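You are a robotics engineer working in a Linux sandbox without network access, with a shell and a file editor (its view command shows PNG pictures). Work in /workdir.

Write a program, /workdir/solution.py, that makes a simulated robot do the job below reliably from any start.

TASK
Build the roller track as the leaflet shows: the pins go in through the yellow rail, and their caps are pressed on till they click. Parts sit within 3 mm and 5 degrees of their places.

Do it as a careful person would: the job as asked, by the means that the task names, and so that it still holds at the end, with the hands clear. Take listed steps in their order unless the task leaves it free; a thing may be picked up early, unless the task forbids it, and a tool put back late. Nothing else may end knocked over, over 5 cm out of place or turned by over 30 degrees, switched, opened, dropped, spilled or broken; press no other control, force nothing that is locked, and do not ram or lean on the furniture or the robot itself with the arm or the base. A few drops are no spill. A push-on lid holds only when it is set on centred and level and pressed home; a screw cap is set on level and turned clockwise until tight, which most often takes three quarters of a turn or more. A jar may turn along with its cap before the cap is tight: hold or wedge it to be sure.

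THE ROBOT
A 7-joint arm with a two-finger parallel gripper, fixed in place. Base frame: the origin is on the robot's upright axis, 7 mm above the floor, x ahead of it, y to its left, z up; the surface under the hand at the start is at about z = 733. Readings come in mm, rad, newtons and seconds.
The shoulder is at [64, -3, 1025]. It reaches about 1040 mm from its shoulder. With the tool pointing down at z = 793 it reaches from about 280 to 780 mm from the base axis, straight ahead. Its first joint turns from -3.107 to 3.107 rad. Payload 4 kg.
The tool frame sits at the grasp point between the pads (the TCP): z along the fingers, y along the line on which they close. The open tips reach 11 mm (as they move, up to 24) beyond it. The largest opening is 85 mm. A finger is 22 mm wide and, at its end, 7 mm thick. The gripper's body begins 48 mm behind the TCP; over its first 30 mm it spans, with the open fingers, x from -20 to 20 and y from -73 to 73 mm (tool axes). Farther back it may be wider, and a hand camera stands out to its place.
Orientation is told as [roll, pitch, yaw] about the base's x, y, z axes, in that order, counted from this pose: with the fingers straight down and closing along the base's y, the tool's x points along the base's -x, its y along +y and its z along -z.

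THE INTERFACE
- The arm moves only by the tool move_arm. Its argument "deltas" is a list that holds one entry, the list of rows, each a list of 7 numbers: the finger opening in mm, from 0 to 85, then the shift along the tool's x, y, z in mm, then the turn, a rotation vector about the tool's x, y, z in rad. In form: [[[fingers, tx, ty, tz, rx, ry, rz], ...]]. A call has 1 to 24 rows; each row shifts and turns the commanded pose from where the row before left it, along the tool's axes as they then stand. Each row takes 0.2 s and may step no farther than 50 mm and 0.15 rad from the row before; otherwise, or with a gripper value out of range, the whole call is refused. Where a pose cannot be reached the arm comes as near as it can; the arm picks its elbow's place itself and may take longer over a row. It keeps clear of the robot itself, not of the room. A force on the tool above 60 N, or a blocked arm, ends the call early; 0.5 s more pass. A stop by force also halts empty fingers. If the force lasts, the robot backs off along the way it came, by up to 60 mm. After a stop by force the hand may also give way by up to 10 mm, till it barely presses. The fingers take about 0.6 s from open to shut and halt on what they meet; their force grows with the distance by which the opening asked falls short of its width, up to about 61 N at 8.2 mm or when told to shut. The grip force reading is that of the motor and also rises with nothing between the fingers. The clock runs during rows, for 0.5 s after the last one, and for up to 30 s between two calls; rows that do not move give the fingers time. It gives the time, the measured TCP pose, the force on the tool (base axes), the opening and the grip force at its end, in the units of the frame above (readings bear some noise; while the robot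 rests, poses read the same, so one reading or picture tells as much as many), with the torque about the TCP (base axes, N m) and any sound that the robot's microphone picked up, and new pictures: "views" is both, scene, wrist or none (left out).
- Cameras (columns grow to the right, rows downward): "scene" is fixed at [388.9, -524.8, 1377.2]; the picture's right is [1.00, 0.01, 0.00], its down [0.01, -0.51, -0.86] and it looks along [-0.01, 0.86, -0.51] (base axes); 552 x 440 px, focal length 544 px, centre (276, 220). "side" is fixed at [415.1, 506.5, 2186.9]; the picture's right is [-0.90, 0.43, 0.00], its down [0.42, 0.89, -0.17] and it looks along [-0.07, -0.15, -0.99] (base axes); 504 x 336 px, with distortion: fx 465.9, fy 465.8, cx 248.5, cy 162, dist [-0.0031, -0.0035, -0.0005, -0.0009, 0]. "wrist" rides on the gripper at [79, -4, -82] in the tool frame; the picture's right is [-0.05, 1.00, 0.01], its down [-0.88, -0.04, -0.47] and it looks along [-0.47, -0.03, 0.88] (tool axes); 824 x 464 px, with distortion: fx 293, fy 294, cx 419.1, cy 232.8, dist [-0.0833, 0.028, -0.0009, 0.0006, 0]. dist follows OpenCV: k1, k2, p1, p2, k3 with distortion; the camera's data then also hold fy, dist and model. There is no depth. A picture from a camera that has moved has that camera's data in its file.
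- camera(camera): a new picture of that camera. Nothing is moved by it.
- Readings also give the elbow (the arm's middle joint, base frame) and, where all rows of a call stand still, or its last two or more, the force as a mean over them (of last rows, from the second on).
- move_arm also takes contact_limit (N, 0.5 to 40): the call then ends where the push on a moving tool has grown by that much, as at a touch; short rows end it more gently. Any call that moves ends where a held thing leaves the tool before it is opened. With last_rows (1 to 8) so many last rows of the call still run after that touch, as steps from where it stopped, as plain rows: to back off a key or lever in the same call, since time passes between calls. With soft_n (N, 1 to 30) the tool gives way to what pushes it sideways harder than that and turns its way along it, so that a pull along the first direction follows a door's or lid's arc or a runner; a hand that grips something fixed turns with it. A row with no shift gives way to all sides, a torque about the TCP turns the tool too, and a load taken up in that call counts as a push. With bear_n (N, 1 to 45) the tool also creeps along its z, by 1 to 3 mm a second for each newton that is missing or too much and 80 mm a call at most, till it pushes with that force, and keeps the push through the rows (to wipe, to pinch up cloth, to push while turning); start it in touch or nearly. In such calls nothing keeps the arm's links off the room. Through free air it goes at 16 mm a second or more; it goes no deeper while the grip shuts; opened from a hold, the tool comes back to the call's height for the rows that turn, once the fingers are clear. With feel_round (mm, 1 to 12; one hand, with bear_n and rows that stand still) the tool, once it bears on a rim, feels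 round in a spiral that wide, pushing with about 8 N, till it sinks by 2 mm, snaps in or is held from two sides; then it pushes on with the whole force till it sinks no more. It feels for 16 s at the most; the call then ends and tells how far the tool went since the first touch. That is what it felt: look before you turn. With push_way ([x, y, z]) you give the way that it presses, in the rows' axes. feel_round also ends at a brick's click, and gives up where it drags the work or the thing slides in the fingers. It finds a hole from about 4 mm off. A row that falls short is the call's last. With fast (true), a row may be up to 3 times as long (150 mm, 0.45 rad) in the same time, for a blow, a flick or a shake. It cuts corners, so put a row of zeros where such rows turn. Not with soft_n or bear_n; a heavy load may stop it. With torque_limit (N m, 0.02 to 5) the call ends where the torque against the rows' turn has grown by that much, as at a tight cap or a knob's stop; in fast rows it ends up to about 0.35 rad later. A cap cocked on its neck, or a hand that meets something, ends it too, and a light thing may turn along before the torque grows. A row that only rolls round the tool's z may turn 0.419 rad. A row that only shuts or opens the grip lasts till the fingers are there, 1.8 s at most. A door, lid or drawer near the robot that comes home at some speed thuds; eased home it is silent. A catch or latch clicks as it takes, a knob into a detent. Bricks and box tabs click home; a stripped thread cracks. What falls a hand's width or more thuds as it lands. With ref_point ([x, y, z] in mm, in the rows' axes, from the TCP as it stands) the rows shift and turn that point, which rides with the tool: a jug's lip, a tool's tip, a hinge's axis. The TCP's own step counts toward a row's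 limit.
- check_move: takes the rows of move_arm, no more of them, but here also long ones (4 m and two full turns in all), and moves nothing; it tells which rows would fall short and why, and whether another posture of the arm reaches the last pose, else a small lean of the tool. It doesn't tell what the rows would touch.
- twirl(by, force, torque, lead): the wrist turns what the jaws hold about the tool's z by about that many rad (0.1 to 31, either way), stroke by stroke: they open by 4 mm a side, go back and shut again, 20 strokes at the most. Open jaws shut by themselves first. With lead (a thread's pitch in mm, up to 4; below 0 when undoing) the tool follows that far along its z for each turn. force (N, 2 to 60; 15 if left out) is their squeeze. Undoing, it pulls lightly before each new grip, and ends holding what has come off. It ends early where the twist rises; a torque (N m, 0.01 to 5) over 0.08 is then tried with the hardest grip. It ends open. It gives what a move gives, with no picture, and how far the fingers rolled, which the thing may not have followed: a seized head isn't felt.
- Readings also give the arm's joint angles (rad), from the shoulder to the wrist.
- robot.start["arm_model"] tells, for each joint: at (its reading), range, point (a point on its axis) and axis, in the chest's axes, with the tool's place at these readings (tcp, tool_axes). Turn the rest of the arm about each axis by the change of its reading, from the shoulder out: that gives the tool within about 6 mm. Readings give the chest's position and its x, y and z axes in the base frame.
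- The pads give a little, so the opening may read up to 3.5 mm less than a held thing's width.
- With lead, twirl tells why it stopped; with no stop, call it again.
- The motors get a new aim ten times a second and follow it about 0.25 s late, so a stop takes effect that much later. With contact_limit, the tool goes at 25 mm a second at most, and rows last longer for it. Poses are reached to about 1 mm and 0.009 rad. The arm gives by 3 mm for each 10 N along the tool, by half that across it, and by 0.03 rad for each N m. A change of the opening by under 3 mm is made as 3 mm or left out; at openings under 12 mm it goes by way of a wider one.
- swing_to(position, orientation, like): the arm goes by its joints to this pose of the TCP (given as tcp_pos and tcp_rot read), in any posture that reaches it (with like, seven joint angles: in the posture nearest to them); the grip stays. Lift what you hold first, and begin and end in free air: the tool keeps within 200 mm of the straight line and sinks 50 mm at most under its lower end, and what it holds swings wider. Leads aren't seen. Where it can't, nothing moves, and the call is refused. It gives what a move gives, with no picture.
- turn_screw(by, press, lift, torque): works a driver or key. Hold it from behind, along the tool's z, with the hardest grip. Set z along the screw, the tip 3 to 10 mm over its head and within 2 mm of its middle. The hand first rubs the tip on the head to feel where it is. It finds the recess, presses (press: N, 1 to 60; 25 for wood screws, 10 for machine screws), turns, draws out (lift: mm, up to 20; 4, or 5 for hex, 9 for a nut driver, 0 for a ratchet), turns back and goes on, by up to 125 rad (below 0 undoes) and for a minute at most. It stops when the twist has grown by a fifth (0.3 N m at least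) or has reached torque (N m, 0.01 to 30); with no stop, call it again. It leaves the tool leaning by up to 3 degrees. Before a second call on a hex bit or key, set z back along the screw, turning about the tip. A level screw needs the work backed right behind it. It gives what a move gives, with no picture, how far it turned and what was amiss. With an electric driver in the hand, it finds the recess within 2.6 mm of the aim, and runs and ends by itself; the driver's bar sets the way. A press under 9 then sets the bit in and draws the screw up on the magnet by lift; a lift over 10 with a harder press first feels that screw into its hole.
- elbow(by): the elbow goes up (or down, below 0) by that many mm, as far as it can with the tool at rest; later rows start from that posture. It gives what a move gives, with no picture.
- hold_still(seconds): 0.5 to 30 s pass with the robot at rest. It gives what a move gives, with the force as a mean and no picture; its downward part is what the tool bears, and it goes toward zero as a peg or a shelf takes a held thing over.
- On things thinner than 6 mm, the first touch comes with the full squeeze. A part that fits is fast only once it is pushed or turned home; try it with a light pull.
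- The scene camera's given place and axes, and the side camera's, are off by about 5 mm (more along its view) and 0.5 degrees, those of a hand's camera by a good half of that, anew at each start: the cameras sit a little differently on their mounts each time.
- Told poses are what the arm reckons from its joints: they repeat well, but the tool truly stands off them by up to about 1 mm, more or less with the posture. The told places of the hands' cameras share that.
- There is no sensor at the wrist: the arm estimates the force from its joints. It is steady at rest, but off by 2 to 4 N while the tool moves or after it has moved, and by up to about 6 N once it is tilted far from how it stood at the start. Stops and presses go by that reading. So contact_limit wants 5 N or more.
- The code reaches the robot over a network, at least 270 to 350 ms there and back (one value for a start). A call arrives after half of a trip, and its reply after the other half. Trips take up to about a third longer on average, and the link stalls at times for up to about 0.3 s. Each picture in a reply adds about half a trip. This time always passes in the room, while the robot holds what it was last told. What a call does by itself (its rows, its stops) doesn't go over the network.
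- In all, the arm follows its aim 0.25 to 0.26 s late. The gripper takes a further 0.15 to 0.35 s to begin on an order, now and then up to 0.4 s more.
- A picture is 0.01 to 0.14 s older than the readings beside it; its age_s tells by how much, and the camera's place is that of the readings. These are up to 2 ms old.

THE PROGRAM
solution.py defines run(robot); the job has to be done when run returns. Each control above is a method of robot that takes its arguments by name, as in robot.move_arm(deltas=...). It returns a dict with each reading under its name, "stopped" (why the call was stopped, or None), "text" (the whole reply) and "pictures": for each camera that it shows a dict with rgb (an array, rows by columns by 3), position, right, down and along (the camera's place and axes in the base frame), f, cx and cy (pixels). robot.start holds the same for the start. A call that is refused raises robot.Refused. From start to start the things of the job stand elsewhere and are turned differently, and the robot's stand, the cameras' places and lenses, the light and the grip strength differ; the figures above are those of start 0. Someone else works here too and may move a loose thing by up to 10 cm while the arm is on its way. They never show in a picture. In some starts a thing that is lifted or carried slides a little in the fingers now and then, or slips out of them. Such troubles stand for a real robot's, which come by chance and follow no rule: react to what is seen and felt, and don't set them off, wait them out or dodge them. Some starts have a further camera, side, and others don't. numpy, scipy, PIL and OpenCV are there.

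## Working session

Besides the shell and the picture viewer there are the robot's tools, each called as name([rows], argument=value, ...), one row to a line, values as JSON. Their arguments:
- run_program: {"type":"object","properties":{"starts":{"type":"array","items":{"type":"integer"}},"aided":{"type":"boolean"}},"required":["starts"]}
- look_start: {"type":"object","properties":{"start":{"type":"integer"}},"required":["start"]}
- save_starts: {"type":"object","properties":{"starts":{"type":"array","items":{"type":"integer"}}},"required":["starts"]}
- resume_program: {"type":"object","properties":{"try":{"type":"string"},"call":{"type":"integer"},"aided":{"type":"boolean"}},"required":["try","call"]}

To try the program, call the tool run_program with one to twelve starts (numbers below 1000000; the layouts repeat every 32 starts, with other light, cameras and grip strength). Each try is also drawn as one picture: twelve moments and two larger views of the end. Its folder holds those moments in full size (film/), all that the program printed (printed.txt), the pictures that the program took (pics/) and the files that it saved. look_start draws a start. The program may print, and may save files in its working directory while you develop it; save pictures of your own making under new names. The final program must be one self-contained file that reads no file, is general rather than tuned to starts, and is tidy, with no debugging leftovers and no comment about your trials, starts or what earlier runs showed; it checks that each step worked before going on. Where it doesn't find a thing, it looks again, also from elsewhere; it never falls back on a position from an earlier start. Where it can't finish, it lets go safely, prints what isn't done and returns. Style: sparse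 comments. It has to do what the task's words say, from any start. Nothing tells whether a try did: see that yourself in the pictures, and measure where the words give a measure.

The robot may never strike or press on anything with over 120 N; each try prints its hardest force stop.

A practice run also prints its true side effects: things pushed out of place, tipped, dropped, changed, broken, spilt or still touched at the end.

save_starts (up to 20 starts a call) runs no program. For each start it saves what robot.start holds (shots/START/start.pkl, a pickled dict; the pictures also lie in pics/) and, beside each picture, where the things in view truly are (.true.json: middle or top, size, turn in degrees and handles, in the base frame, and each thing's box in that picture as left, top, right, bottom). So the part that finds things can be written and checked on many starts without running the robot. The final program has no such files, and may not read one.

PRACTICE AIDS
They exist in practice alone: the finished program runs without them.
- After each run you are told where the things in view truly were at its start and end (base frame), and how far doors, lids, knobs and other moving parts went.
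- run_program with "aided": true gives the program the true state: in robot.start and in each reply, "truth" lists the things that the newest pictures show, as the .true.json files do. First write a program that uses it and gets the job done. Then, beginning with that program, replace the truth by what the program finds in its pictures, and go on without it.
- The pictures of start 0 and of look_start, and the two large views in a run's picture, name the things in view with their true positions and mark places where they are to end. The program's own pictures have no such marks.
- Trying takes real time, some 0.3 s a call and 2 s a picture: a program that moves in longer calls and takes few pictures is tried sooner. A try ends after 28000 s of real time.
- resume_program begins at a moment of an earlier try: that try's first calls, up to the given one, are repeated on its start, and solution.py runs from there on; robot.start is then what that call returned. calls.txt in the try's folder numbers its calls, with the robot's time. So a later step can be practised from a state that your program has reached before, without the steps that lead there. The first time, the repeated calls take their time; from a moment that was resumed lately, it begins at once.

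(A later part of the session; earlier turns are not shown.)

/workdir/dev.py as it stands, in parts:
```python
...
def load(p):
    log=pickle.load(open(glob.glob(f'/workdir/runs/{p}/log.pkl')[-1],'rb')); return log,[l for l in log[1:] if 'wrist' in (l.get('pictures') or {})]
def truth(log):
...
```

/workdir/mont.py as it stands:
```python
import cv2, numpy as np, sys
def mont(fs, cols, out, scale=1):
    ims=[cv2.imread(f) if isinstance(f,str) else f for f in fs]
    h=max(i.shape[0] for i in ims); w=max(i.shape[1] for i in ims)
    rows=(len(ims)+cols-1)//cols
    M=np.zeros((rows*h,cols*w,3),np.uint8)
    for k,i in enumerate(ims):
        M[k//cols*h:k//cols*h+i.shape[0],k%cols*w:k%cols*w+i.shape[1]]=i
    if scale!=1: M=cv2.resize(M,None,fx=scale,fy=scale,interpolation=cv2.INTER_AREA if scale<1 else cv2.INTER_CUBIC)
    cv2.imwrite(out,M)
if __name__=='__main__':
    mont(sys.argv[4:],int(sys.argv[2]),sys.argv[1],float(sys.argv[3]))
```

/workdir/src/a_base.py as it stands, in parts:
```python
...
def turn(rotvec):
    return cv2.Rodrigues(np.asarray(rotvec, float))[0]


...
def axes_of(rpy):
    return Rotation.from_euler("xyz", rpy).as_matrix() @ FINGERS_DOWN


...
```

```bash
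cd /workdir && for s in 1 3 18 26 29; do echo "== $s"; grep -E "frame |hold pin|local|pin in|pushed|home roller" runs/017_start$s/notes.txt | grep -v '!!' | awk '/local/ && !p {next} /hold pin/{p=1} {print}' | cut -c1-170; done
```

```text
== 1
#15 frame [617.0 226.4 797.4 0.72 0.89 -1.31 11.0 1.02 0.01 0.01 -0.01] 0.43
#31 frame [609.1 219.6 792.6 0.72 0.97 2.74 4.6 1.62 0.00 -0.00 -0.00] 0.90
#64 home roller 3 [0.23 1.04 0.00] 0.69
#86 home roller 2 [0.46 0.72 0.00] 0.64
#110 home roller 1 [0.20 0.25 0.00] 0.58
#134 home roller 0 [0.17 0.08 0.00] 0.56
#153 hold pin [-0.48 0.51 0.48] [-0.01 -0.02] 0.73 same [-0.18 0.46 0.00] [0.00 -0.01] 0.55
#153 local [-0.21 0.03 -0.00] 0.65
#158 pin in 54.72 [2.62 4.4 -3.3]
== 3
#16 frame [598.5 190.4 783.9 0.68 0.97 2.68 0.95 0.99 0.01 -0.01 0.00] 0.92
#50 home roller 3 [0.46 0.40 0.00] 0.71
#73 home roller 2 [0.07 -0.53 0.00] 0.56
#99 home roller 1 [0.59 -0.53 0.00] 0.59
#121 home roller 0 [0.22 -0.57 0.00] 0.58
#139 hold pin [-0.11 1.32 0.44] [-0.00 0.01] 0.80 same [-0.08 0.55 0.00] [-0.00 -0.01] 0.68
#139 local [0.41 0.38 0.13] 0.77
#144 pin in 2.61 [1.27 -1.93 -1.50]
== 18
#16 frame [468.5 203.8 794.9 0.71 0.98 -0.50 0.58 -2.03 0.00 -0.01 0.01] 0.92
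#50 home roller 3 [0.15 0.51 0.00] 0.63
#75 home roller 2 [0.18 1.16 0.00] 0.56
#100 home roller 1 [0.08 0.96 0.00] 0.51
#126 home roller 0 [-0.00 -0.23 0.00] 0.49
#144 hold pin [0.40 0.14 1.35] [-0.01 0.02] 0.81 same [0.21 0.28 0.00] [-0.00 -0.00] 0.80
#144 local [0.00 0.00 0.00] 0.00
#148 pin in 100.54 [-1.96 -0.29 -2.50]
#155 pushed -0.34 [1.53 -5.4 0.00]
#175 hold pin [-0.07 0.55 1.92] [-0.00 0.03] 0.82 same [-0.20 0.58 0.00] [-0.00 -0.01] 0.74
#175 local [0.00 0.00 0.00] 0.00
#178 pin in 100.58 [-3.3 -0.17 -1.60]
#185 pushed 0.07 [0.09 -5.1 0.00]
#205 hold pin [0.43 0.51 -0.27] [-0.01 -0.00] 0.87 same [0.44 0.28 0.00] [-0.01 -0.00] 0.85
#205 local [0.00 0.00 0.00] 0.00
#210 pin in 1.22 [0.76 1.19 -1.10]
== 26
#15 frame [557.1 217.7 786.0 0.76 0.97 -0.35 1.21 -4.0 0.00 -0.00 0.00] 0.90
#50 home roller 3 [0.13 0.17 0.00] 0.68
#74 home roller 2 [0.33 0.49 0.00] 0.70
#98 home roller 1 [-0.12 0.05 0.00] 0.64
#122 home roller 0 [-0.32 -0.79 0.00] 0.63
#140 hold pin [0.19 0.50 0.39] [-0.01 -0.01] 0.76 same [0.03 0.53 0.00] [-0.00 -0.01] 0.72
#140 local [-0.35 -0.05 0.05] 0.85
#144 pin in 100.72 [-4.2 -0.61 0.00]
#151 pushed -0.10 [0.26 -4.2 1.60]
#171 hold pin [0.08 0.34 -0.55] [0.00 -0.02] 0.63 same [0.19 0.01 0.00] [0.00 -0.01] 0.54
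#171 local [-0.21 -0.01 0.06] 0.90
#176 pin in 100.57 [-3.2 -1.36 -0.30]
#183 pushed -0.07 [-0.53 -6.4 0.90]
#203 hold pin [0.02 0.13 0.44] [-0.00 -0.00] 0.73 same [-0.03 0.56 0.00] [-0.00 -0.01] 0.73
#203 local [-0.21 0.10 -0.00] 0.69
#208 pin in 99.72 [-3.1 -0.79 -4.6]
#215 pushed -0.06 [0.77 -4.9 1.60]
#235 hold pin [0.12 0.83 0.95] [-0.00 0.01] 0.83 same [0.05 0.25 0.00] [-0.00 -0.02] 0.82
#235 local [-0.11 0.06 -0.02] 0.73
#239 pin in 0.91 [-0.81 -1.30 0.50]
== 29
#15 frame [611.4 319.7 782.5 0.77 0.97 0.12 -0.77 7.1 -0.00 -0.01 0.01] 0.94
#51 home roller 3 [-0.28 1.31 0.00] 0.75
#76 home roller 2 [0.09 1.17 0.00] 0.70
#102 home roller 1 [-0.09 1.24 0.00] 0.66
#127 home roller 0 [0.11 1.06 0.00] 0.75
#145 hold pin [0.25 0.37 -0.15] [-0.01 0.00] 0.80 same [0.18 0.05 0.00] [-0.01 -0.00] 0.80
#145 local [-0.24 0.12 0.04] 0.73
#150 pin in 102.02 [0.69 1.71 -3.6]
#157 pushed -0.23 [0.57 -5.4 -0.20]
#177 hold pin [-0.00 1.06 -0.06] [-0.01 -0.00] 0.86 same [-0.02 0.73 0.00] [-0.01 -0.00] 0.88
#177 local [-0.35 0.10 -0.00] 0.77
#181 pin in 101.22 [-0.15 0.42 -4.6]
#188 pushed -0.33 [-0.20 -6.4 -0.10]
#208 hold pin [-0.60 2.28 4.6] [-0.00 -0.17] 0.64 same [-0.00 0.01 0.00] [-0.00 -0.01] 0.28
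#208 local [-0.19 0.12 -0.01] 0.69
#213 pin in -1.52 [0.92 -0.34 -0.90]
```

```bash
cd /workdir && cat > show.py <<'E'
from dev import *
p=sys.argv[1]; log,_=load(p)
a,b=int(sys.argv[2]),int(sys.argv[3])
for i in range(a,min(b+1,len(log))):
    l=log[i]; n,k=l['_call']; k=dict(k); d=k.pop('deltas',None)
    print(i,l['_tag'][-32:],'t%.1f'%l['time'],len(d[0]) if d else n,k,np.array(l['tcp_pos']),np.array(l['tcp_rot']),'F',np.array(l['contact_force']),'w',l['gripper_width'],(l['stopped'] or '')[:50])
E
python3 show.py 017_start3 139 145; python3 show.py 017_start18 205 211;  python3 show.py 017_start26 235 240; python3 show.py 017_start1 153 159; python3 show.py 017_start29 196 213; python3 -c "
from dev import *
log,_=load('017_start3'); print(log[144]['text'])"
```

```text
139 build>insert_pin>travel>go t256.4 3 {'views': 'wrist'} [767.2 107.  824.4] [-0.25 -0.26  2.34] F [ 0.3 -1.3 -1.6] w 21.3 
140 build>insert_pin>go t258.1 3 {} [765.3 110.5 810. ] [-0.25 -0.25  2.34] F [ 0.3 -3.4 -3.3] w 21.3 
141 build>insert_pin>settle>go t259.6 2 {} [764.9 110.1 809.2] [-0.25 -0.25  2.34] F [ 0.5 -3.  -2.4] w 21.3 
142 build>insert_pin>settle>go t260.8 2 {} [764.9 110.  809.1] [-0.25 -0.25  2.34] F [ 0.5 -3.1 -2.8] w 21.3 
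143 build>insert_pin>settle>go t262.1 2 {} [764.7 110.9 809.7] [-0.25 -0.25  2.34] F [ 0.5 -2.3 -2.9] w 21.3 
144 build>insert_pin t264.1 7 {'contact_limit': 11} [758.4 114.5 810.9] [-0.26 -0.23  2.32] F [ 2.2 -0.7 -1.5] w 21.3 stopped in row 3: the force on the tool changed by
145 build>insert_pin>go t265.4 1 {} [764.  110.4 810.3] [-0.25 -0.24  2.34] F [ 1.2 -0.6 -2.7] w 21.3 
205 build>insert_pin>travel>go t347.6 3 {'views': 'wrist'} [556.9  62.  834.6] [-0.    0.05  2.28] F [-1.3  2.1 -1.1] w 20.9 
206 build>insert_pin>go t349.2 3 {} [554.9  65.2 820.4] [0.   0.05 2.29] F [-1.5  2.9 -1.4] w 20.9 
207 build>insert_pin>settle>go t350.4 2 {} [553.5  63.4 822.5] [0.   0.05 2.29] F [-0.8  3.  -1.9] w 20.9 
208 build>insert_pin>settle>go t351.6 2 {} [553.4  63.4 821.3] [0.   0.05 2.29] F [-0.9  2.9 -1.7] w 20.9 
209 build>insert_pin>settle>go t352.8 2 {} [554.6  63.9 821.9] [0.   0.05 2.29] F [-1.1  2.4 -1.6] w 20.9 
210 build>insert_pin t354.6 7 {'contact_limit': 11} [550.1  67.4 822.5] [-0.    0.06  2.29] F [-0.2  1.4 -1.1] w 20.9 stopped in row 2: the force on the tool changed by
211 build>insert_pin>go t355.5 1 {} [553.9  63.3 820.6] [0.   0.05 2.29] F [-1.1  2.4 -0.9] w 20.9 
235 build>insert_pin>travel>go t406.7 3 {'views': 'wrist'} [616.1  39.7 826.4] [ 0.   -0.27  2.33] F [-0.8 -0.1  0.7] w 20.9 
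236 build>insert_pin>go t408.3 3 {} [613.3  41.8 811. ] [-0.   -0.28  2.33] F [-1.  -1.7  1.8] w 20.9 
237 build>insert_pin>settle>go t409.5 2 {} [612.6  41.7 811.9] [-0.   -0.28  2.33] F [-0.1 -2.  -0.1] w 20.9 
238 build>insert_pin>settle>go t410.8 2 {} [611.6  42.2 811.4] [-0.   -0.28  2.33] F [ 0.  -1.  -0.2] w 20.9 
239 build>insert_pin t412.5 7 {'contact_limit': 11} [608.1  45.9 812.8] [-0.   -0.26  2.33] F [ 0.3 -1.5  0.5] w 20.9 stopped in row 2: the force on the tool changed by
240 build>insert_pin>go t413.5 1 {} [611.5  41.3 811.4] [ 0.   -0.29  2.33] F [ 0.5 -2.   0.4] w 20.9 
153 build>insert_pin>travel>go t271.0 3 {'views': 'wrist'} [776.3 143.  833.4] [-0.36 -0.26  2.42] F [ 0.3  2.5 -0.5] w 21.1 
154 build>insert_pin>go t272.7 3 {} [775.4 145.7 817.7] [-0.36 -0.28  2.43] F [-1.3  1.6 -0.1] w 21.1 
155 build>insert_pin>settle>go t273.9 2 {} [775.4 145.9 815.7] [-0.36 -0.28  2.43] F [-1.6  1.5  0.5] w 21.1 
156 build>insert_pin>settle>go t275.2 2 {} [775.6 145.8 815.4] [-0.36 -0.28  2.43] F [-1.6  1.6  0.5] w 21.1 
157 build>insert_pin>settle>go t276.4 2 {} [776.4 145.3 814.8] [-0.36 -0.28  2.43] F [-1.9  2.4  0. ] w 21.1 
158 build>insert_pin t280.0 7 {'contact_limit': 11} [738.5 187.  808.3] [-0.37 -0.34  2.42] F [-0.9  5.  -3.3] w 21.1 stopped in row 6: the force on the tool changed by
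159 build>insert_pin>go t282.4 8 {} [776.6 144.1 817.1] [-0.37 -0.28  2.42] F [-2.1  2.1 -1.3] w 20.8 
196 build>pick>travel t345.2 3 {} [778.6  59.3 846.6] [-0.11 -0.34  1.76] F [-0.4  0.3 -0.6] w 36.0 
197 build>pick>travel>go t347.4 3 {'views': 'wrist'} [783.7  59.  821.3] [-0.11 -0.34  1.76] F [-0.8  0.5  0. ] w 36.0 
198 build>pick>go t348.8 2 {} [784.8  68.1 794.4] [-0.11 -0.34  1.76] F [-0.6 -0.4 -0.3] w 36.0 
199 build>pick t350.5 1 {'contact_limit': 8} [785.4  76.9 772.7] [-0.11 -0.34  1.76] F [-0.5 -0.3  0.2] w 36.0 
200 build>pick>settle>go t351.7 2 {} [786.6  75.  772.3] [-0.11 -0.34  1.76] F [-0.7  0.6  1.7] w 36.0 
201 build>pick>settle>go t352.9 2 {} [785.8  74.5 771.9] [-0.11 -0.34  1.76] F [ 0.2 -0.2  2.3] w 35.6 
202 build>pick>settle>go t354.1 2 {} [785.7  74.7 771.9] [-0.11 -0.34  1.76] F [ 0.1 -1.   3. ] w 35.6 
203 build>pick>jaws t355.9 3 {} [785.3  76.  771.6] [-0.11 -0.35  1.76] F [-1.3  0.   2. ] w 21.1 
204 build>pick>go t357.3 3 {} [785.5  74.9 783.4] [-0.11 -0.35  1.76] F [-0.4  0.4 -2.5] w 21.1 
205 build>pick>go t358.7 3 {} [783.6  59.  818.9] [-0.11 -0.35  1.76] F [-0.9  0.2 -1.6] w 21.1 
206 build>insert_pin>travel>rise>go t359.9 2 {} [778.9  58.5 847. ] [-0.11 -0.35  1.76] F [ 0.7  0.9 -1.3] w 21.1 
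207 build>insert_pin>travel t362.9 10 {} [707.7 180.9 846.8] [-0.07 -0.26  2.37] F [ 0.4  0.3 -0.9] w 21.1 
208 build>insert_pin>travel>go t364.4 3 {'views': 'wrist'} [708.6 180.3 823.2] [-0.07 -0.26  2.37] F [ 0.6  0.3 -1. ] w 21.1 
209 build>insert_pin>go t366.2 4 {} [708.7 180.7 794.9] [-0.07 -0.43  2.38] F [ 0.9  0.  -1.8] w 21.1 
210 build>insert_pin>settle>go t367.4 2 {} [709.7 179.5 793.1] [-0.07 -0.43  2.38] F [ 0.9  0.4 -1.8] w 21.1 
211 build>insert_pin>settle>go t368.6 2 {} [709.  181.2 793.1] [-0.07 -0.43  2.38] F [ 1.2  0.3 -1.7] w 21.1 
212 build>insert_pin>settle>go t369.8 2 {} [709.5 180.  793.5] [-0.07 -0.43  2.38] F [ 0.9  0.2 -1.7] w 21.1 
213 build>insert_pin t371.6 7 {'contact_limit': 11} [707. 181. 793.] [-0.07 -0.43  2.37] F [ 0.9  0.4 -0.9] w 21.1 stopped in row 1: the force on the tool changed by
time: 264.1
tcp_pos: [758.4, 114.5, 810.9]
tcp_rot: [-0.258, -0.227, 2.321]
contact_force: [2.2, -0.7, -1.5]
torque: [0.14, 0.29, -0.03]
gripper_width: 21.3
gripper_force: 68.0
joint angles: [0.023, 1.159, 0.028, 0.707, -0.384, 1.255, -0.745]
elbow: [445.7, 3.0, 1192.8]
joints allow a turn about the tool's z of: [2.443, -4.189]
chest position: [-0.1, -0.1, 1024.7]
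chest axes: [[1.0, 0.0, -0.0001], [0.0, 1.0, 0.0], [0.0001, 0.0, 1.0]]
stopped in row 3: the force on the tool changed by as much as was asked; the commanded pose now lies on the row's line, as far along as the tool got
```

```bash
cd /workdir && cat > aimerr.py <<'E'
from dev import *
p=sys.argv[1]; log,_=load(p)
a,b=int(sys.argv[2]),int(sys.argv[3])
aim=np.array(log[0]['tcp_pos']); ax=axes_of(log[0]['tcp_rot'])
for i,l in enumerate(log[1:],1):
    n,k=l['_call']; old=aim.copy()
    if n=='move_arm':
        for r in k['deltas'][0]:
            aim=aim+ax@np.array(r[1:4]); ax=ax@turn(r[4:])
    tcp=np.array(l['tcp_pos']); A=axes_of(l['tcp_rot'])
    if a<=i<=b: print(i,l['_tag'][-25:],'moved',aim-old,'err',tcp-aim,'rot mrad',1000*Rotation.from_matrix(A@ax.T).as_rotvec(),'F',np.array(l['contact_force']),(1000*(np.array(l['joint angles'])-log[i-1]['joint angles'])).astype(int))
    if l['stopped'] or any(x.startswith('out of reach') for x in l): aim,ax=tcp,A
E
python3 aimerr.py 017_start18 192 211; python3 aimerr.py 017_start29 196 204
```

```text
192 >find>look_over>travel>go moved [0. 0. 0.] err [ 0.19  2.03 -0.59] rot mrad [-5.13 -0.85  0.18] F [-0.5  1.2 -0.5] [ -1  -4  -1  10  -1 -10   0]
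193 build>pick>travel moved [ 28.45   3.84 -25.36] err [-0.06  1.29 -1.02] rot mrad [-1.32  1.5   1.24] F [ 0.   1.6 -0.5] [   9  125    7 -192   -8   68  -20]
194 build>pick>travel>go moved [  0.03   0.02 -17.56] err [ 0.71  1.37 -0.27] rot mrad [-1.18 -0.5   1.24] F [-1.   2.2 -0.9] [  0  12   0  26   0 -38   0]
195 build>pick>go moved [  0.04   0.08 -26.7 ] err [ 0.57  1.49 -1.06] rot mrad [-1.32  1.5   2.28] F [-1.   1.5 -0.3] [  0  23   0  39   0 -60   0]
196 build>pick moved [  0.04   0.03 -24.  ] err [ 0.13  1.06 -0.66] rot mrad [-1.32  1.5   2.28] F [-0.3  0.7  0.3] [  0  20   1  30   0 -51   0]
197 build>pick>settle>go moved [-1.27 -2.04  0.49] err [ 0.5   1.9  -0.26] rot mrad [-1.18 -0.5   2.28] F [-0.7  0.5 -0.3] [-1 -4 -1  7  1 -2  2]
198 build>pick>settle>go moved [-0.46 -0.96 -0.31] err [ 0.05  1.55 -0.54] rot mrad [-1.18 -0.5   2.28] F [-0.7  0.6 -0.5] [-3 -2  0  6  0 -5  2]
199 build>pick>settle>go moved [0.35 0.21 0.23] err [ 0.2   1.54 -1.37] rot mrad [-1.32  1.5   2.28] F [-1.2  0.8 -0.2] [ 2  2  0 -5  0  5  0]
200 build>pick>jaws moved [0. 0. 0.] err [ 0.4   1.14 -0.37] rot mrad [-1.18 -0.5   2.28] F [-1.5  0.7 -0.1] [-2  0  0  0  0 -2  0]
201 build>pick>go moved [-0.02 -0.02 12.  ] err [ 0.72  1.56 -0.77] rot mrad [-1.11 -1.49  2.28] F [-0.6  0.4 -2.9] [  2 -14   0  -8  -1  18   0]
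202 build>pick>go moved [ 1.32  2.74 37.59] err [ 0.31  1.92 -1.16] rot mrad [-1.18 -0.5   2.28] F [-0.8  1.3 -2.8] [  2 -28   1 -58   0  86  -4]
203 insert_pin>travel>rise>go moved [-0.03 -0.02 18.26] err [ 1.13  1.75 -0.43] rot mrad [-1.11 -1.49  2.28] F [ 0.1  1.3 -1.9] [  0  -9   0 -41   0  51   0]
204 build>insert_pin>travel moved [-196.03  108.31   -0.15] err [-0.04  1.04 -0.67] rot mrad [-2.5   0.47  8.09] F [ 0.3  1.1 -1.4] [  358  -503   229  1086  -128  -592 -1023]
205 uild>insert_pin>travel>go moved [  0.03   0.03 -21.98] err [-0.17  0.61 -1.2 ] rot mrad [-1.19 -1.03 -0.81] F [-1.3  2.1 -1.1] [ -4  34  -5  23 -10 -58   0]
206 build>insert_pin>go moved [ -2.45   2.64 -14.37] err [ 0.28  1.17 -1.03] rot mrad [-5.99 -0.25  2.94] F [-1.5  2.9 -1.4] [  6  20  -4  16  -2 -35   2]
207 uild>insert_pin>settle>go moved [-0.98 -1.52  1.43] err [-0.14  0.89 -0.36] rot mrad [-4.68 -1.75  3.04] F [-0.8  3.  -1.9] [-4 -4  0  4  0  0  4]
208 uild>insert_pin>settle>go moved [ 0.26  0.08 -0.45] err [-0.5   0.81 -1.11] rot mrad [-5.99 -0.25  2.94] F [-0.9  2.9 -1.7] [ 0  2  0  0  0 -2  0]
209 uild>insert_pin>settle>go moved [0.37 0.1  0.63] err [ 0.33  1.21 -1.14] rot mrad [-4.68 -1.75  3.04] F [-1.1  2.4 -1.6] [ 0  0  0 -2  0  4  0]
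210 build>insert_pin moved [-65.16  77.1  -11.02] err [ 60.99 -72.39  10.49] rot mrad [-70.08 -63.42  -4.  ] F [-0.2  1.4 -1.1] [ 21 -11   9  22   4 -21 -23]
211 build>insert_pin>go moved [ 3.41 -4.31 -1.03] err [ 0.39  0.21 -0.87] rot mrad [-0.34 -0.61  0.19] F [-1.1  2.4 -0.9] [-23  12  -9 -21  -7  17  23]
196 build>pick>travel moved [  7.61 -49.19 -24.73] err [-0.11  1.14  2.38] rot mrad [-6.85 -1.27  1.67] F [-0.4  0.3 -0.6] [-277  102 -183 -114 -192   91  179]
197 build>pick>travel>go moved [  4.94   0.45 -25.5 ] err [0.04 0.39 2.58] rot mrad [-6.85 -1.27  1.67] F [-0.8  0.5  0. ] [ -2  43  -3 -20  -1 -23   7]
198 build>pick>go moved [  1.5    9.15 -26.13] err [-0.35  0.34  1.81] rot mrad [-7.21  0.57  0.62] F [-0.6 -0.4 -0.3] [ 14  26  -6  24  -2 -52   8]
199 build>pick moved [  1.03   8.51 -22.42] err [-0.78  0.63  2.52] rot mrad [-6.85 -1.28 -0.06] F [-0.5 -0.3  0.2] [ 12  26  -3  12  -2 -38   3]
200 build>pick>settle>go moved [ 0.38 -1.62 -0.92] err [0.04 0.36 3.04] rot mrad [-6.85 -1.28 -0.06] F [-0.7  0.6  1.7] [ -3   5   0 -11   0   4   0]
201 build>pick>settle>go moved [-0.71  0.08 -0.55] err [-0.05 -0.23  3.19] rot mrad [-6.85 -1.28 -0.06] F [ 0.2 -0.2  2.3] [ 0 -5  0 13  0 -4  4]
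202 build>pick>settle>go moved [ 0.01  0.53 -0.19] err [-0.17 -0.56  3.39] rot mrad [-7.21  0.57  0.62] F [ 0.1 -1.   3. ] [ 1  2  0 -4  0  0 -2]
203 build>pick>jaws moved [0. 0. 0.] err [-0.57  0.74  3.09] rot mrad [ 1.99  0.44 -0.06] F [-1.3  0.   2. ] [-5  1 -5 -2 -5  4  2]
204 build>pick>go moved [ 0.02 -0.02 12.  ] err [-0.39 -0.34  2.89] rot mrad [-0.96 -0.13 -0.06] F [-0.4  0.4 -2.5] [  2 -15   1  -1   5  14  -7]
```

```bash
cd /workdir && cat > pv.py <<'E'
from dev import *
# pv.py out cols scale run:idx,idx run:idx
ims=[]
for a in sys.argv[4:]:
    p,ii=a.split(':'); log,_=load(p)
    for i in map(int,ii.split(',')):
        j=i
        while 'wrist' not in (log[j].get('pictures') or {}): j-=1
        im=np.ascontiguousarray(np.asarray(log[j]['pictures']['wrist']['rgb'])[...,::-1]).astype(np.uint8)
        cv2.putText(im,f'{p} #{j}',(5,22),0,.7,(0,255,0),2); ims.append(im)
mont(ims,int(sys.argv[2]),sys.argv[1],float(sys.argv[3]))
E
tail -8 runs/017_start29/notes.txt | cut -c1-220; tail -6 runs/017_start24/notes.txt | cut -c1-250; python3 pv.py v/a.png 2 0.8 017_start29:197,208 017_start24:160,165
```

```text
#190 home pin 2 [0.00 0.00 0.00] 0.00
#195 seen pin (([827.2 143.1 765.2 1.72 -0.01 0.97] 0.62) ([778.1 135.0 757.5 1.72 -0.00 0.97] 0.68))
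#197 pick pin [778.2 135.0 756.5 1.72 0.01 0.97] 0.58 [0.15 -0.09 0.00] 0.44
#203 grip 21.10 21.40 39.70 [-0.52 0.91 -0.08] [-1.03 -0.16 2.43]
#208 hold pin [-0.60 2.28 4.6] [-0.00 -0.17] 0.64 same [-0.00 0.01 0.00] [-0.00 -0.01] 0.28
#208 local [-0.19 0.12 -0.01] 0.69
#213   !! build>insert_pin stopped in row 1: the force on the tool changed by as much as was asked; the commanded pos {'stopped in row 1': "the force on the tool changed by as much as was asked; the commanded pose now li
#213 pin in -1.52 [0.92 -0.34 -0.90]
#149 pin in 102.68 [-0.31 0.41 -3.5]
#156 pushed -0.53 [0.89 -5.8 0.80]
#158 home pin 3 [0.00 0.00 0.00] 0.00
#163 seen pin (([193.2 511.7 752.1 5.7 -0.01 0.94] 0.67) ([240.2 567.2 762.1 5.7 0.02 0.94] 0.62) ([168.3 475.1 747.0 5.5 -0.00 0.94] 0.78))
#165 pick pin [168.7 474.7 748.3 5.5 0.00 0.94] 0.66 [-0.14 -0.39 0.00] 0.48
#167   !! build>pick stopped in row 1: the force on the tool changed by as much as was asked; the commanded pos {'stopped in row 1': "the force on the tool changed by as much as was asked; the commanded pose now lies on the row's line, as far along a
```

View /workdir/v/a.png

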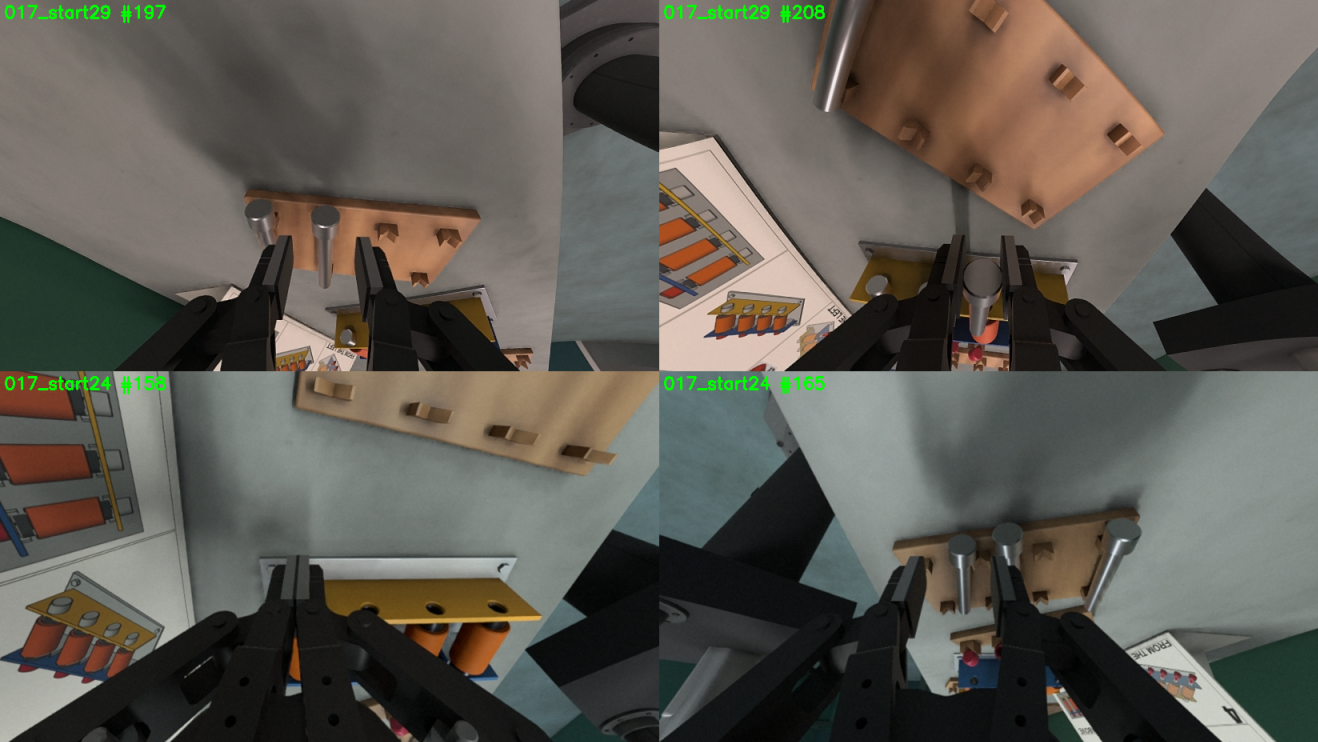

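```bash
cd /workdir && for s in 9 12; do echo "== $s"; sed -n '/guesses cap/,$p' runs/017_start$s/notes.txt | cut -c1-190; done
```

```text
== 9
#247 guesses cap ((0.41 [491.4 318.4 773.9]) (0.41 [531.4 350.4 773.9]) (0.40 [573.4 382.4 773.9]) (0.42 [611.4 416.4 773.9]) (0.31 [1036.6 317.2 773.9]) (0.25 [1012.6 293.2 773.9]))
#252 seen cap (([488.5 321.3 771.0 2.29 0.00 0.96] 0.74) ([528.6 354.5 770.9 2.25 0.01 0.96] 0.74))
#254 pick cap [488.2 321.5 770.9 -0.88 -0.00 0.96] 0.76 [0.00 -0.07 0.00] 0.75
#260 grip 20.70 21.06 66.00 [0.07 0.62 0.52] [1.25 0.79 1.70]
#265 hold cap [0.10 0.43 0.07] [-0.00 0.04] 0.82 same [0.12 0.44 0.00] [-0.00 0.00] 0.68
#265 local [0.14 0.24 -0.02] 0.90
#271 over [-0.20 0.43 1.12] [1.26 2.25 0.06]
#272 rests [0.16 0.38 -0.88] [0.44 1.18 5.8]
#273 level [-0.23 -0.49 -1.23] [2.15 1.60 2.90]
#276 rock 0 cmd 0.70 now [0.86 -1.21 0.34] gap 3.47 [-13.8 2.11 4.2] [-13.4 0.90 3.9] 20.70
#279 rock 1 cmd 2.60 now [-0.71 -2.78 0.85] gap 1.83 [16.5 -0.22 -6.2] [17.9 -1.73 -4.9] 20.70
#282   !! build>press_cap>rock_on None {'heard': 'snap'}
#282 rock 2 cmd 4.20 now [0.94 -2.99 0.61] gap 1.61 [-14.4 2.66 3.7] [-16.8 2.66 4.3] 20.70
#283 rocked [0.11 -3.6 1.15] [0.15 2.50 -0.08]
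#286 home cap 3 [-0.08 -0.56 0.00] 0.96
#291 seen cap (([532.4 353.7 777.5 0.60 -0.00 0.96] 0.66) ([568.8 387.3 771.4 2.26 -0.00 0.96] 0.71))
#293 pick cap [532.1 353.8 776.7 -2.53 0.01 0.96] 0.62 [0.01 0.06 0.00] 0.62
#299 grip 15.90 21.06 66.60 [-0.49 0.65 -0.24] [1.47 1.53 -1.40]
== 12
#247 guesses cap ((0.38 [308.4 290.5 769.9]) (0.38 [323.3 337.3 769.9]) (0.38 [349.3 375.3 769.9]) (0.39 [373.3 411.3 769.9]) (0.13 [493.3 317.3 769.9]))
#252 seen cap (([300.8 297.2 770.5 2.51 0.00 0.96] 0.70) ([325.5 335.4 769.2 2.59 0.00 0.96] 0.69) ([350.6 372.6 771.2 2.58 0.00 0.96] 0.66))
#254 pick cap [300.7 297.2 769.8 2.53 -0.00 0.96] 0.70 [0.08 -0.07 0.00] 0.67
#260 grip 21.60 21.19 92.70 [0.38 0.22 -0.72] [0.32 -0.33 -0.35]
#265 hold cap [-0.18 -0.37 0.91] [-0.00 -0.02] 0.63 same [-0.10 -0.65 0.00] [0.00 0.00] 0.48
#265 local [-0.41 0.34 0.11] 0.77
#269 over [-0.31 0.14 1.80] [0.54 1.51 -1.16]
#270 rests [-0.03 0.16 0.20] [-1.27 0.13 4.7]
#271 level [0.17 0.53 0.64] [-1.82 -0.58 6.6]
#274 rock 0 cmd 0.70 now [0.48 -0.52 0.16] gap 5.24 [-13.8 -0.25 2.78] [-15.9 0.35 3.5] 21.60
#277 rock 1 cmd 1.90 now [-0.78 -1.96 1.08] gap 3.75 [10.0 0.44 -8.6] [13.5 1.67 -7.3] 21.30
#280 rock 2 cmd 3.40 now [0.44 -3.7 0.61] gap 1.99 [-16.4 1.05 2.27] [-15.8 -0.93 3.8] 21.30
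#283 rock 3 cmd 5.10 now [-0.85 -3.8 1.13] gap 1.82 [11.7 -0.72 -8.7] [12.4 1.38 -11.4] 21.30
#286   !! build>press_cap>rock_on None {'heard': 'snap'}
#286 rock 4 cmd 5.20 now [0.65 -4.8 0.57] gap 0.78 [-16.0 -0.20 0.36] [-19.1 -0.38 2.78] 21.30
#287 rocked [-0.61 -5.0 0.82] [-1.48 0.45 -3.1]
#290 home cap 3 [-0.57 -0.27 0.00] 0.84
#295 seen cap (([326.8 336.1 767.9 -0.59 0.01 0.96] 0.70) ([352.0 374.5 769.1 2.53 -0.00 0.96] 0.71) ([377.1 412.4 769.9 2.45 0.00 0.96] 0.80))
#297 pick cap [326.8 336.0 768.9 2.56 -0.01 0.96] 0.67 [-0.08 -0.06 0.00] 0.65
#303 grip 21.30 21.19 92.80 [0.39 -0.23 0.22] [0.31 0.90 -0.69]
#309 hold cap [-0.08 0.06 -0.40] [-0.00 0.04] 0.72 same [-0.11 -0.21 0.00] [-0.00 0.01] 0.60
#309 local [-0.52 0.38 -0.13] 0.85
#312 over [1.02 -0.31 5.6] [-0.29 2.19 1.12]
#313 rests [1.03 -0.45 0.10] [1.00 1.49 1.06]
#314 level [1.07 -0.70 -0.29] [-1.48 -1.43 -0.09]
#317 rock 0 cmd 0.70 now [10.1 -1.57 3.3] gap 2.94 [0.41 0.62 -1.42] [-0.87 -0.32 -2.00] 21.30
#320 rock 1 cmd 3.00 now [-8.3 -2.30 3.3] gap 2.18 [1.45 0.48 -0.38] [0.05 -0.12 -1.50] 21.30
#323 rock 2 cmd 3.70 now [11.0 -2.38 3.4] gap 2.09 [-2.14 0.00 -0.11] [0.81 2.34 -1.81] 21.30
#326 rock 3 cmd 3.80 now [-8.3 -2.54 3.1] gap 1.92 [3.1 4.4 -1.02] [0.99 3.5 -0.76] 21.30
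#329 rock 4 cmd 3.90 now [10.2 -2.31 3.1] gap 2.16 [-2.11 -0.09 -1.07] [0.19 4.0 -1.34] 21.30
#332 rock 5 cmd 3.70 now [-7.9 -2.45 2.79] gap 2.02 [0.34 0.33 -1.83] [2.24 3.2 0.53] 21.30
#335 rock 6 cmd 3.80 now [12.2 -2.48 3.1] gap 1.99 [-1.07 1.89 -1.42] [-1.93 2.81 -0.56] 21.30
#338 rock 7 cmd 3.90 now [-10.9 -2.46 2.67] gap 2.00 [1.51 3.2 -1.01] [-1.13 2.85 0.27] 21.30
#341 rock 8 cmd 3.90 now [15.5 -2.35 3.3] gap 2.13 [-3.3 2.02 -1.50] [-0.83 3.9 -0.06] 21.30
#344 rock 9 cmd 3.70 now [-13.8 -2.40 2.79] gap 2.07 [-0.66 1.75 -0.47] [1.05 1.91 -1.22] 21.30
#347 rock 10 cmd 3.80 now [18.3 -2.07 3.1] gap 2.41 [-2.49 0.57 0.70] [-1.66 4.7 0.12] 21.30
#350 rock 11 cmd 3.50 now [-16.6 -2.57 2.65] gap 1.89 [-0.71 0.67 -1.47] [-0.33 0.94 -2.26] 21.30
#353 rock 12 cmd 4.00 now [21.6 -2.19 3.4] gap 2.29 [-3.4 2.55 1.00] [-3.3 3.5 -0.13] 21.30
#356 rock 13 cmd 3.60 now [-19.1 -2.44 2.35] gap 2.02 [2.27 -0.17 0.56] [0.03 0.36 -1.08] 21.30
#359 rock 14 cmd 3.80 now [22.0 -1.85 3.5] gap 2.64 [-2.99 2.85 -0.32] [-6.6 4.4 1.95] 21.30
#362 rock 15 cmd 3.20 now [-22.3 -2.56 2.24] gap 1.90 [0.88 0.84 0.11] [-0.44 1.93 0.32] 21.30
#363 rocked [2.22 -3.0 2.85] [-1.83 1.24 -0.74]
#366 home cap 2 [-0.12 -2.52 0.00] 0.09
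```

```bash
cd /workdir && python3 show.py 017_start12 309 314 | cut -c1-170; python3 pv.py v/a.png 2 0.8 017_start9:289,293 017_start12:309,312,313,297
```

```text
309 build>press_cap>travel>go t538.2 3 {'views': 'wrist'} [418.3 371.5 827.1] [0.   0.01 2.26] F [ 2.4 -0.7 -0.3] w 21.3 
310 build>press_cap>go t540.0 4 {} [425.6 362.  828. ] [ 0.   -0.46  2.26] F [-1.3  0.  -3.1] w 21.3 
311 build>press_cap>go t541.6 4 {} [426.4 361.6 809.9] [ 0.   -0.46  2.26] F [1.2 0.1 0.2] w 21.3 
312 build>press_cap>go t543.4 5 {'views': 'wrist'} [431.5 355.3 810.2] [ 0.   -0.46  2.26] F [-1.9  1.2  1. ] w 21.3 
313 build>press_cap>go t545.4 5 {'views': 'wrist'} [431.6 355.2 804.7] [ 0.   -0.46  2.26] F [0.  1.7 1.2] w 21.3 
314 build>press_cap t548.3 10 {'views': 'wrist'} [427.3 360.4 799.9] [ 0.   -0.02  2.26] F [ 0.  -2.3  0. ] w 21.3 
```

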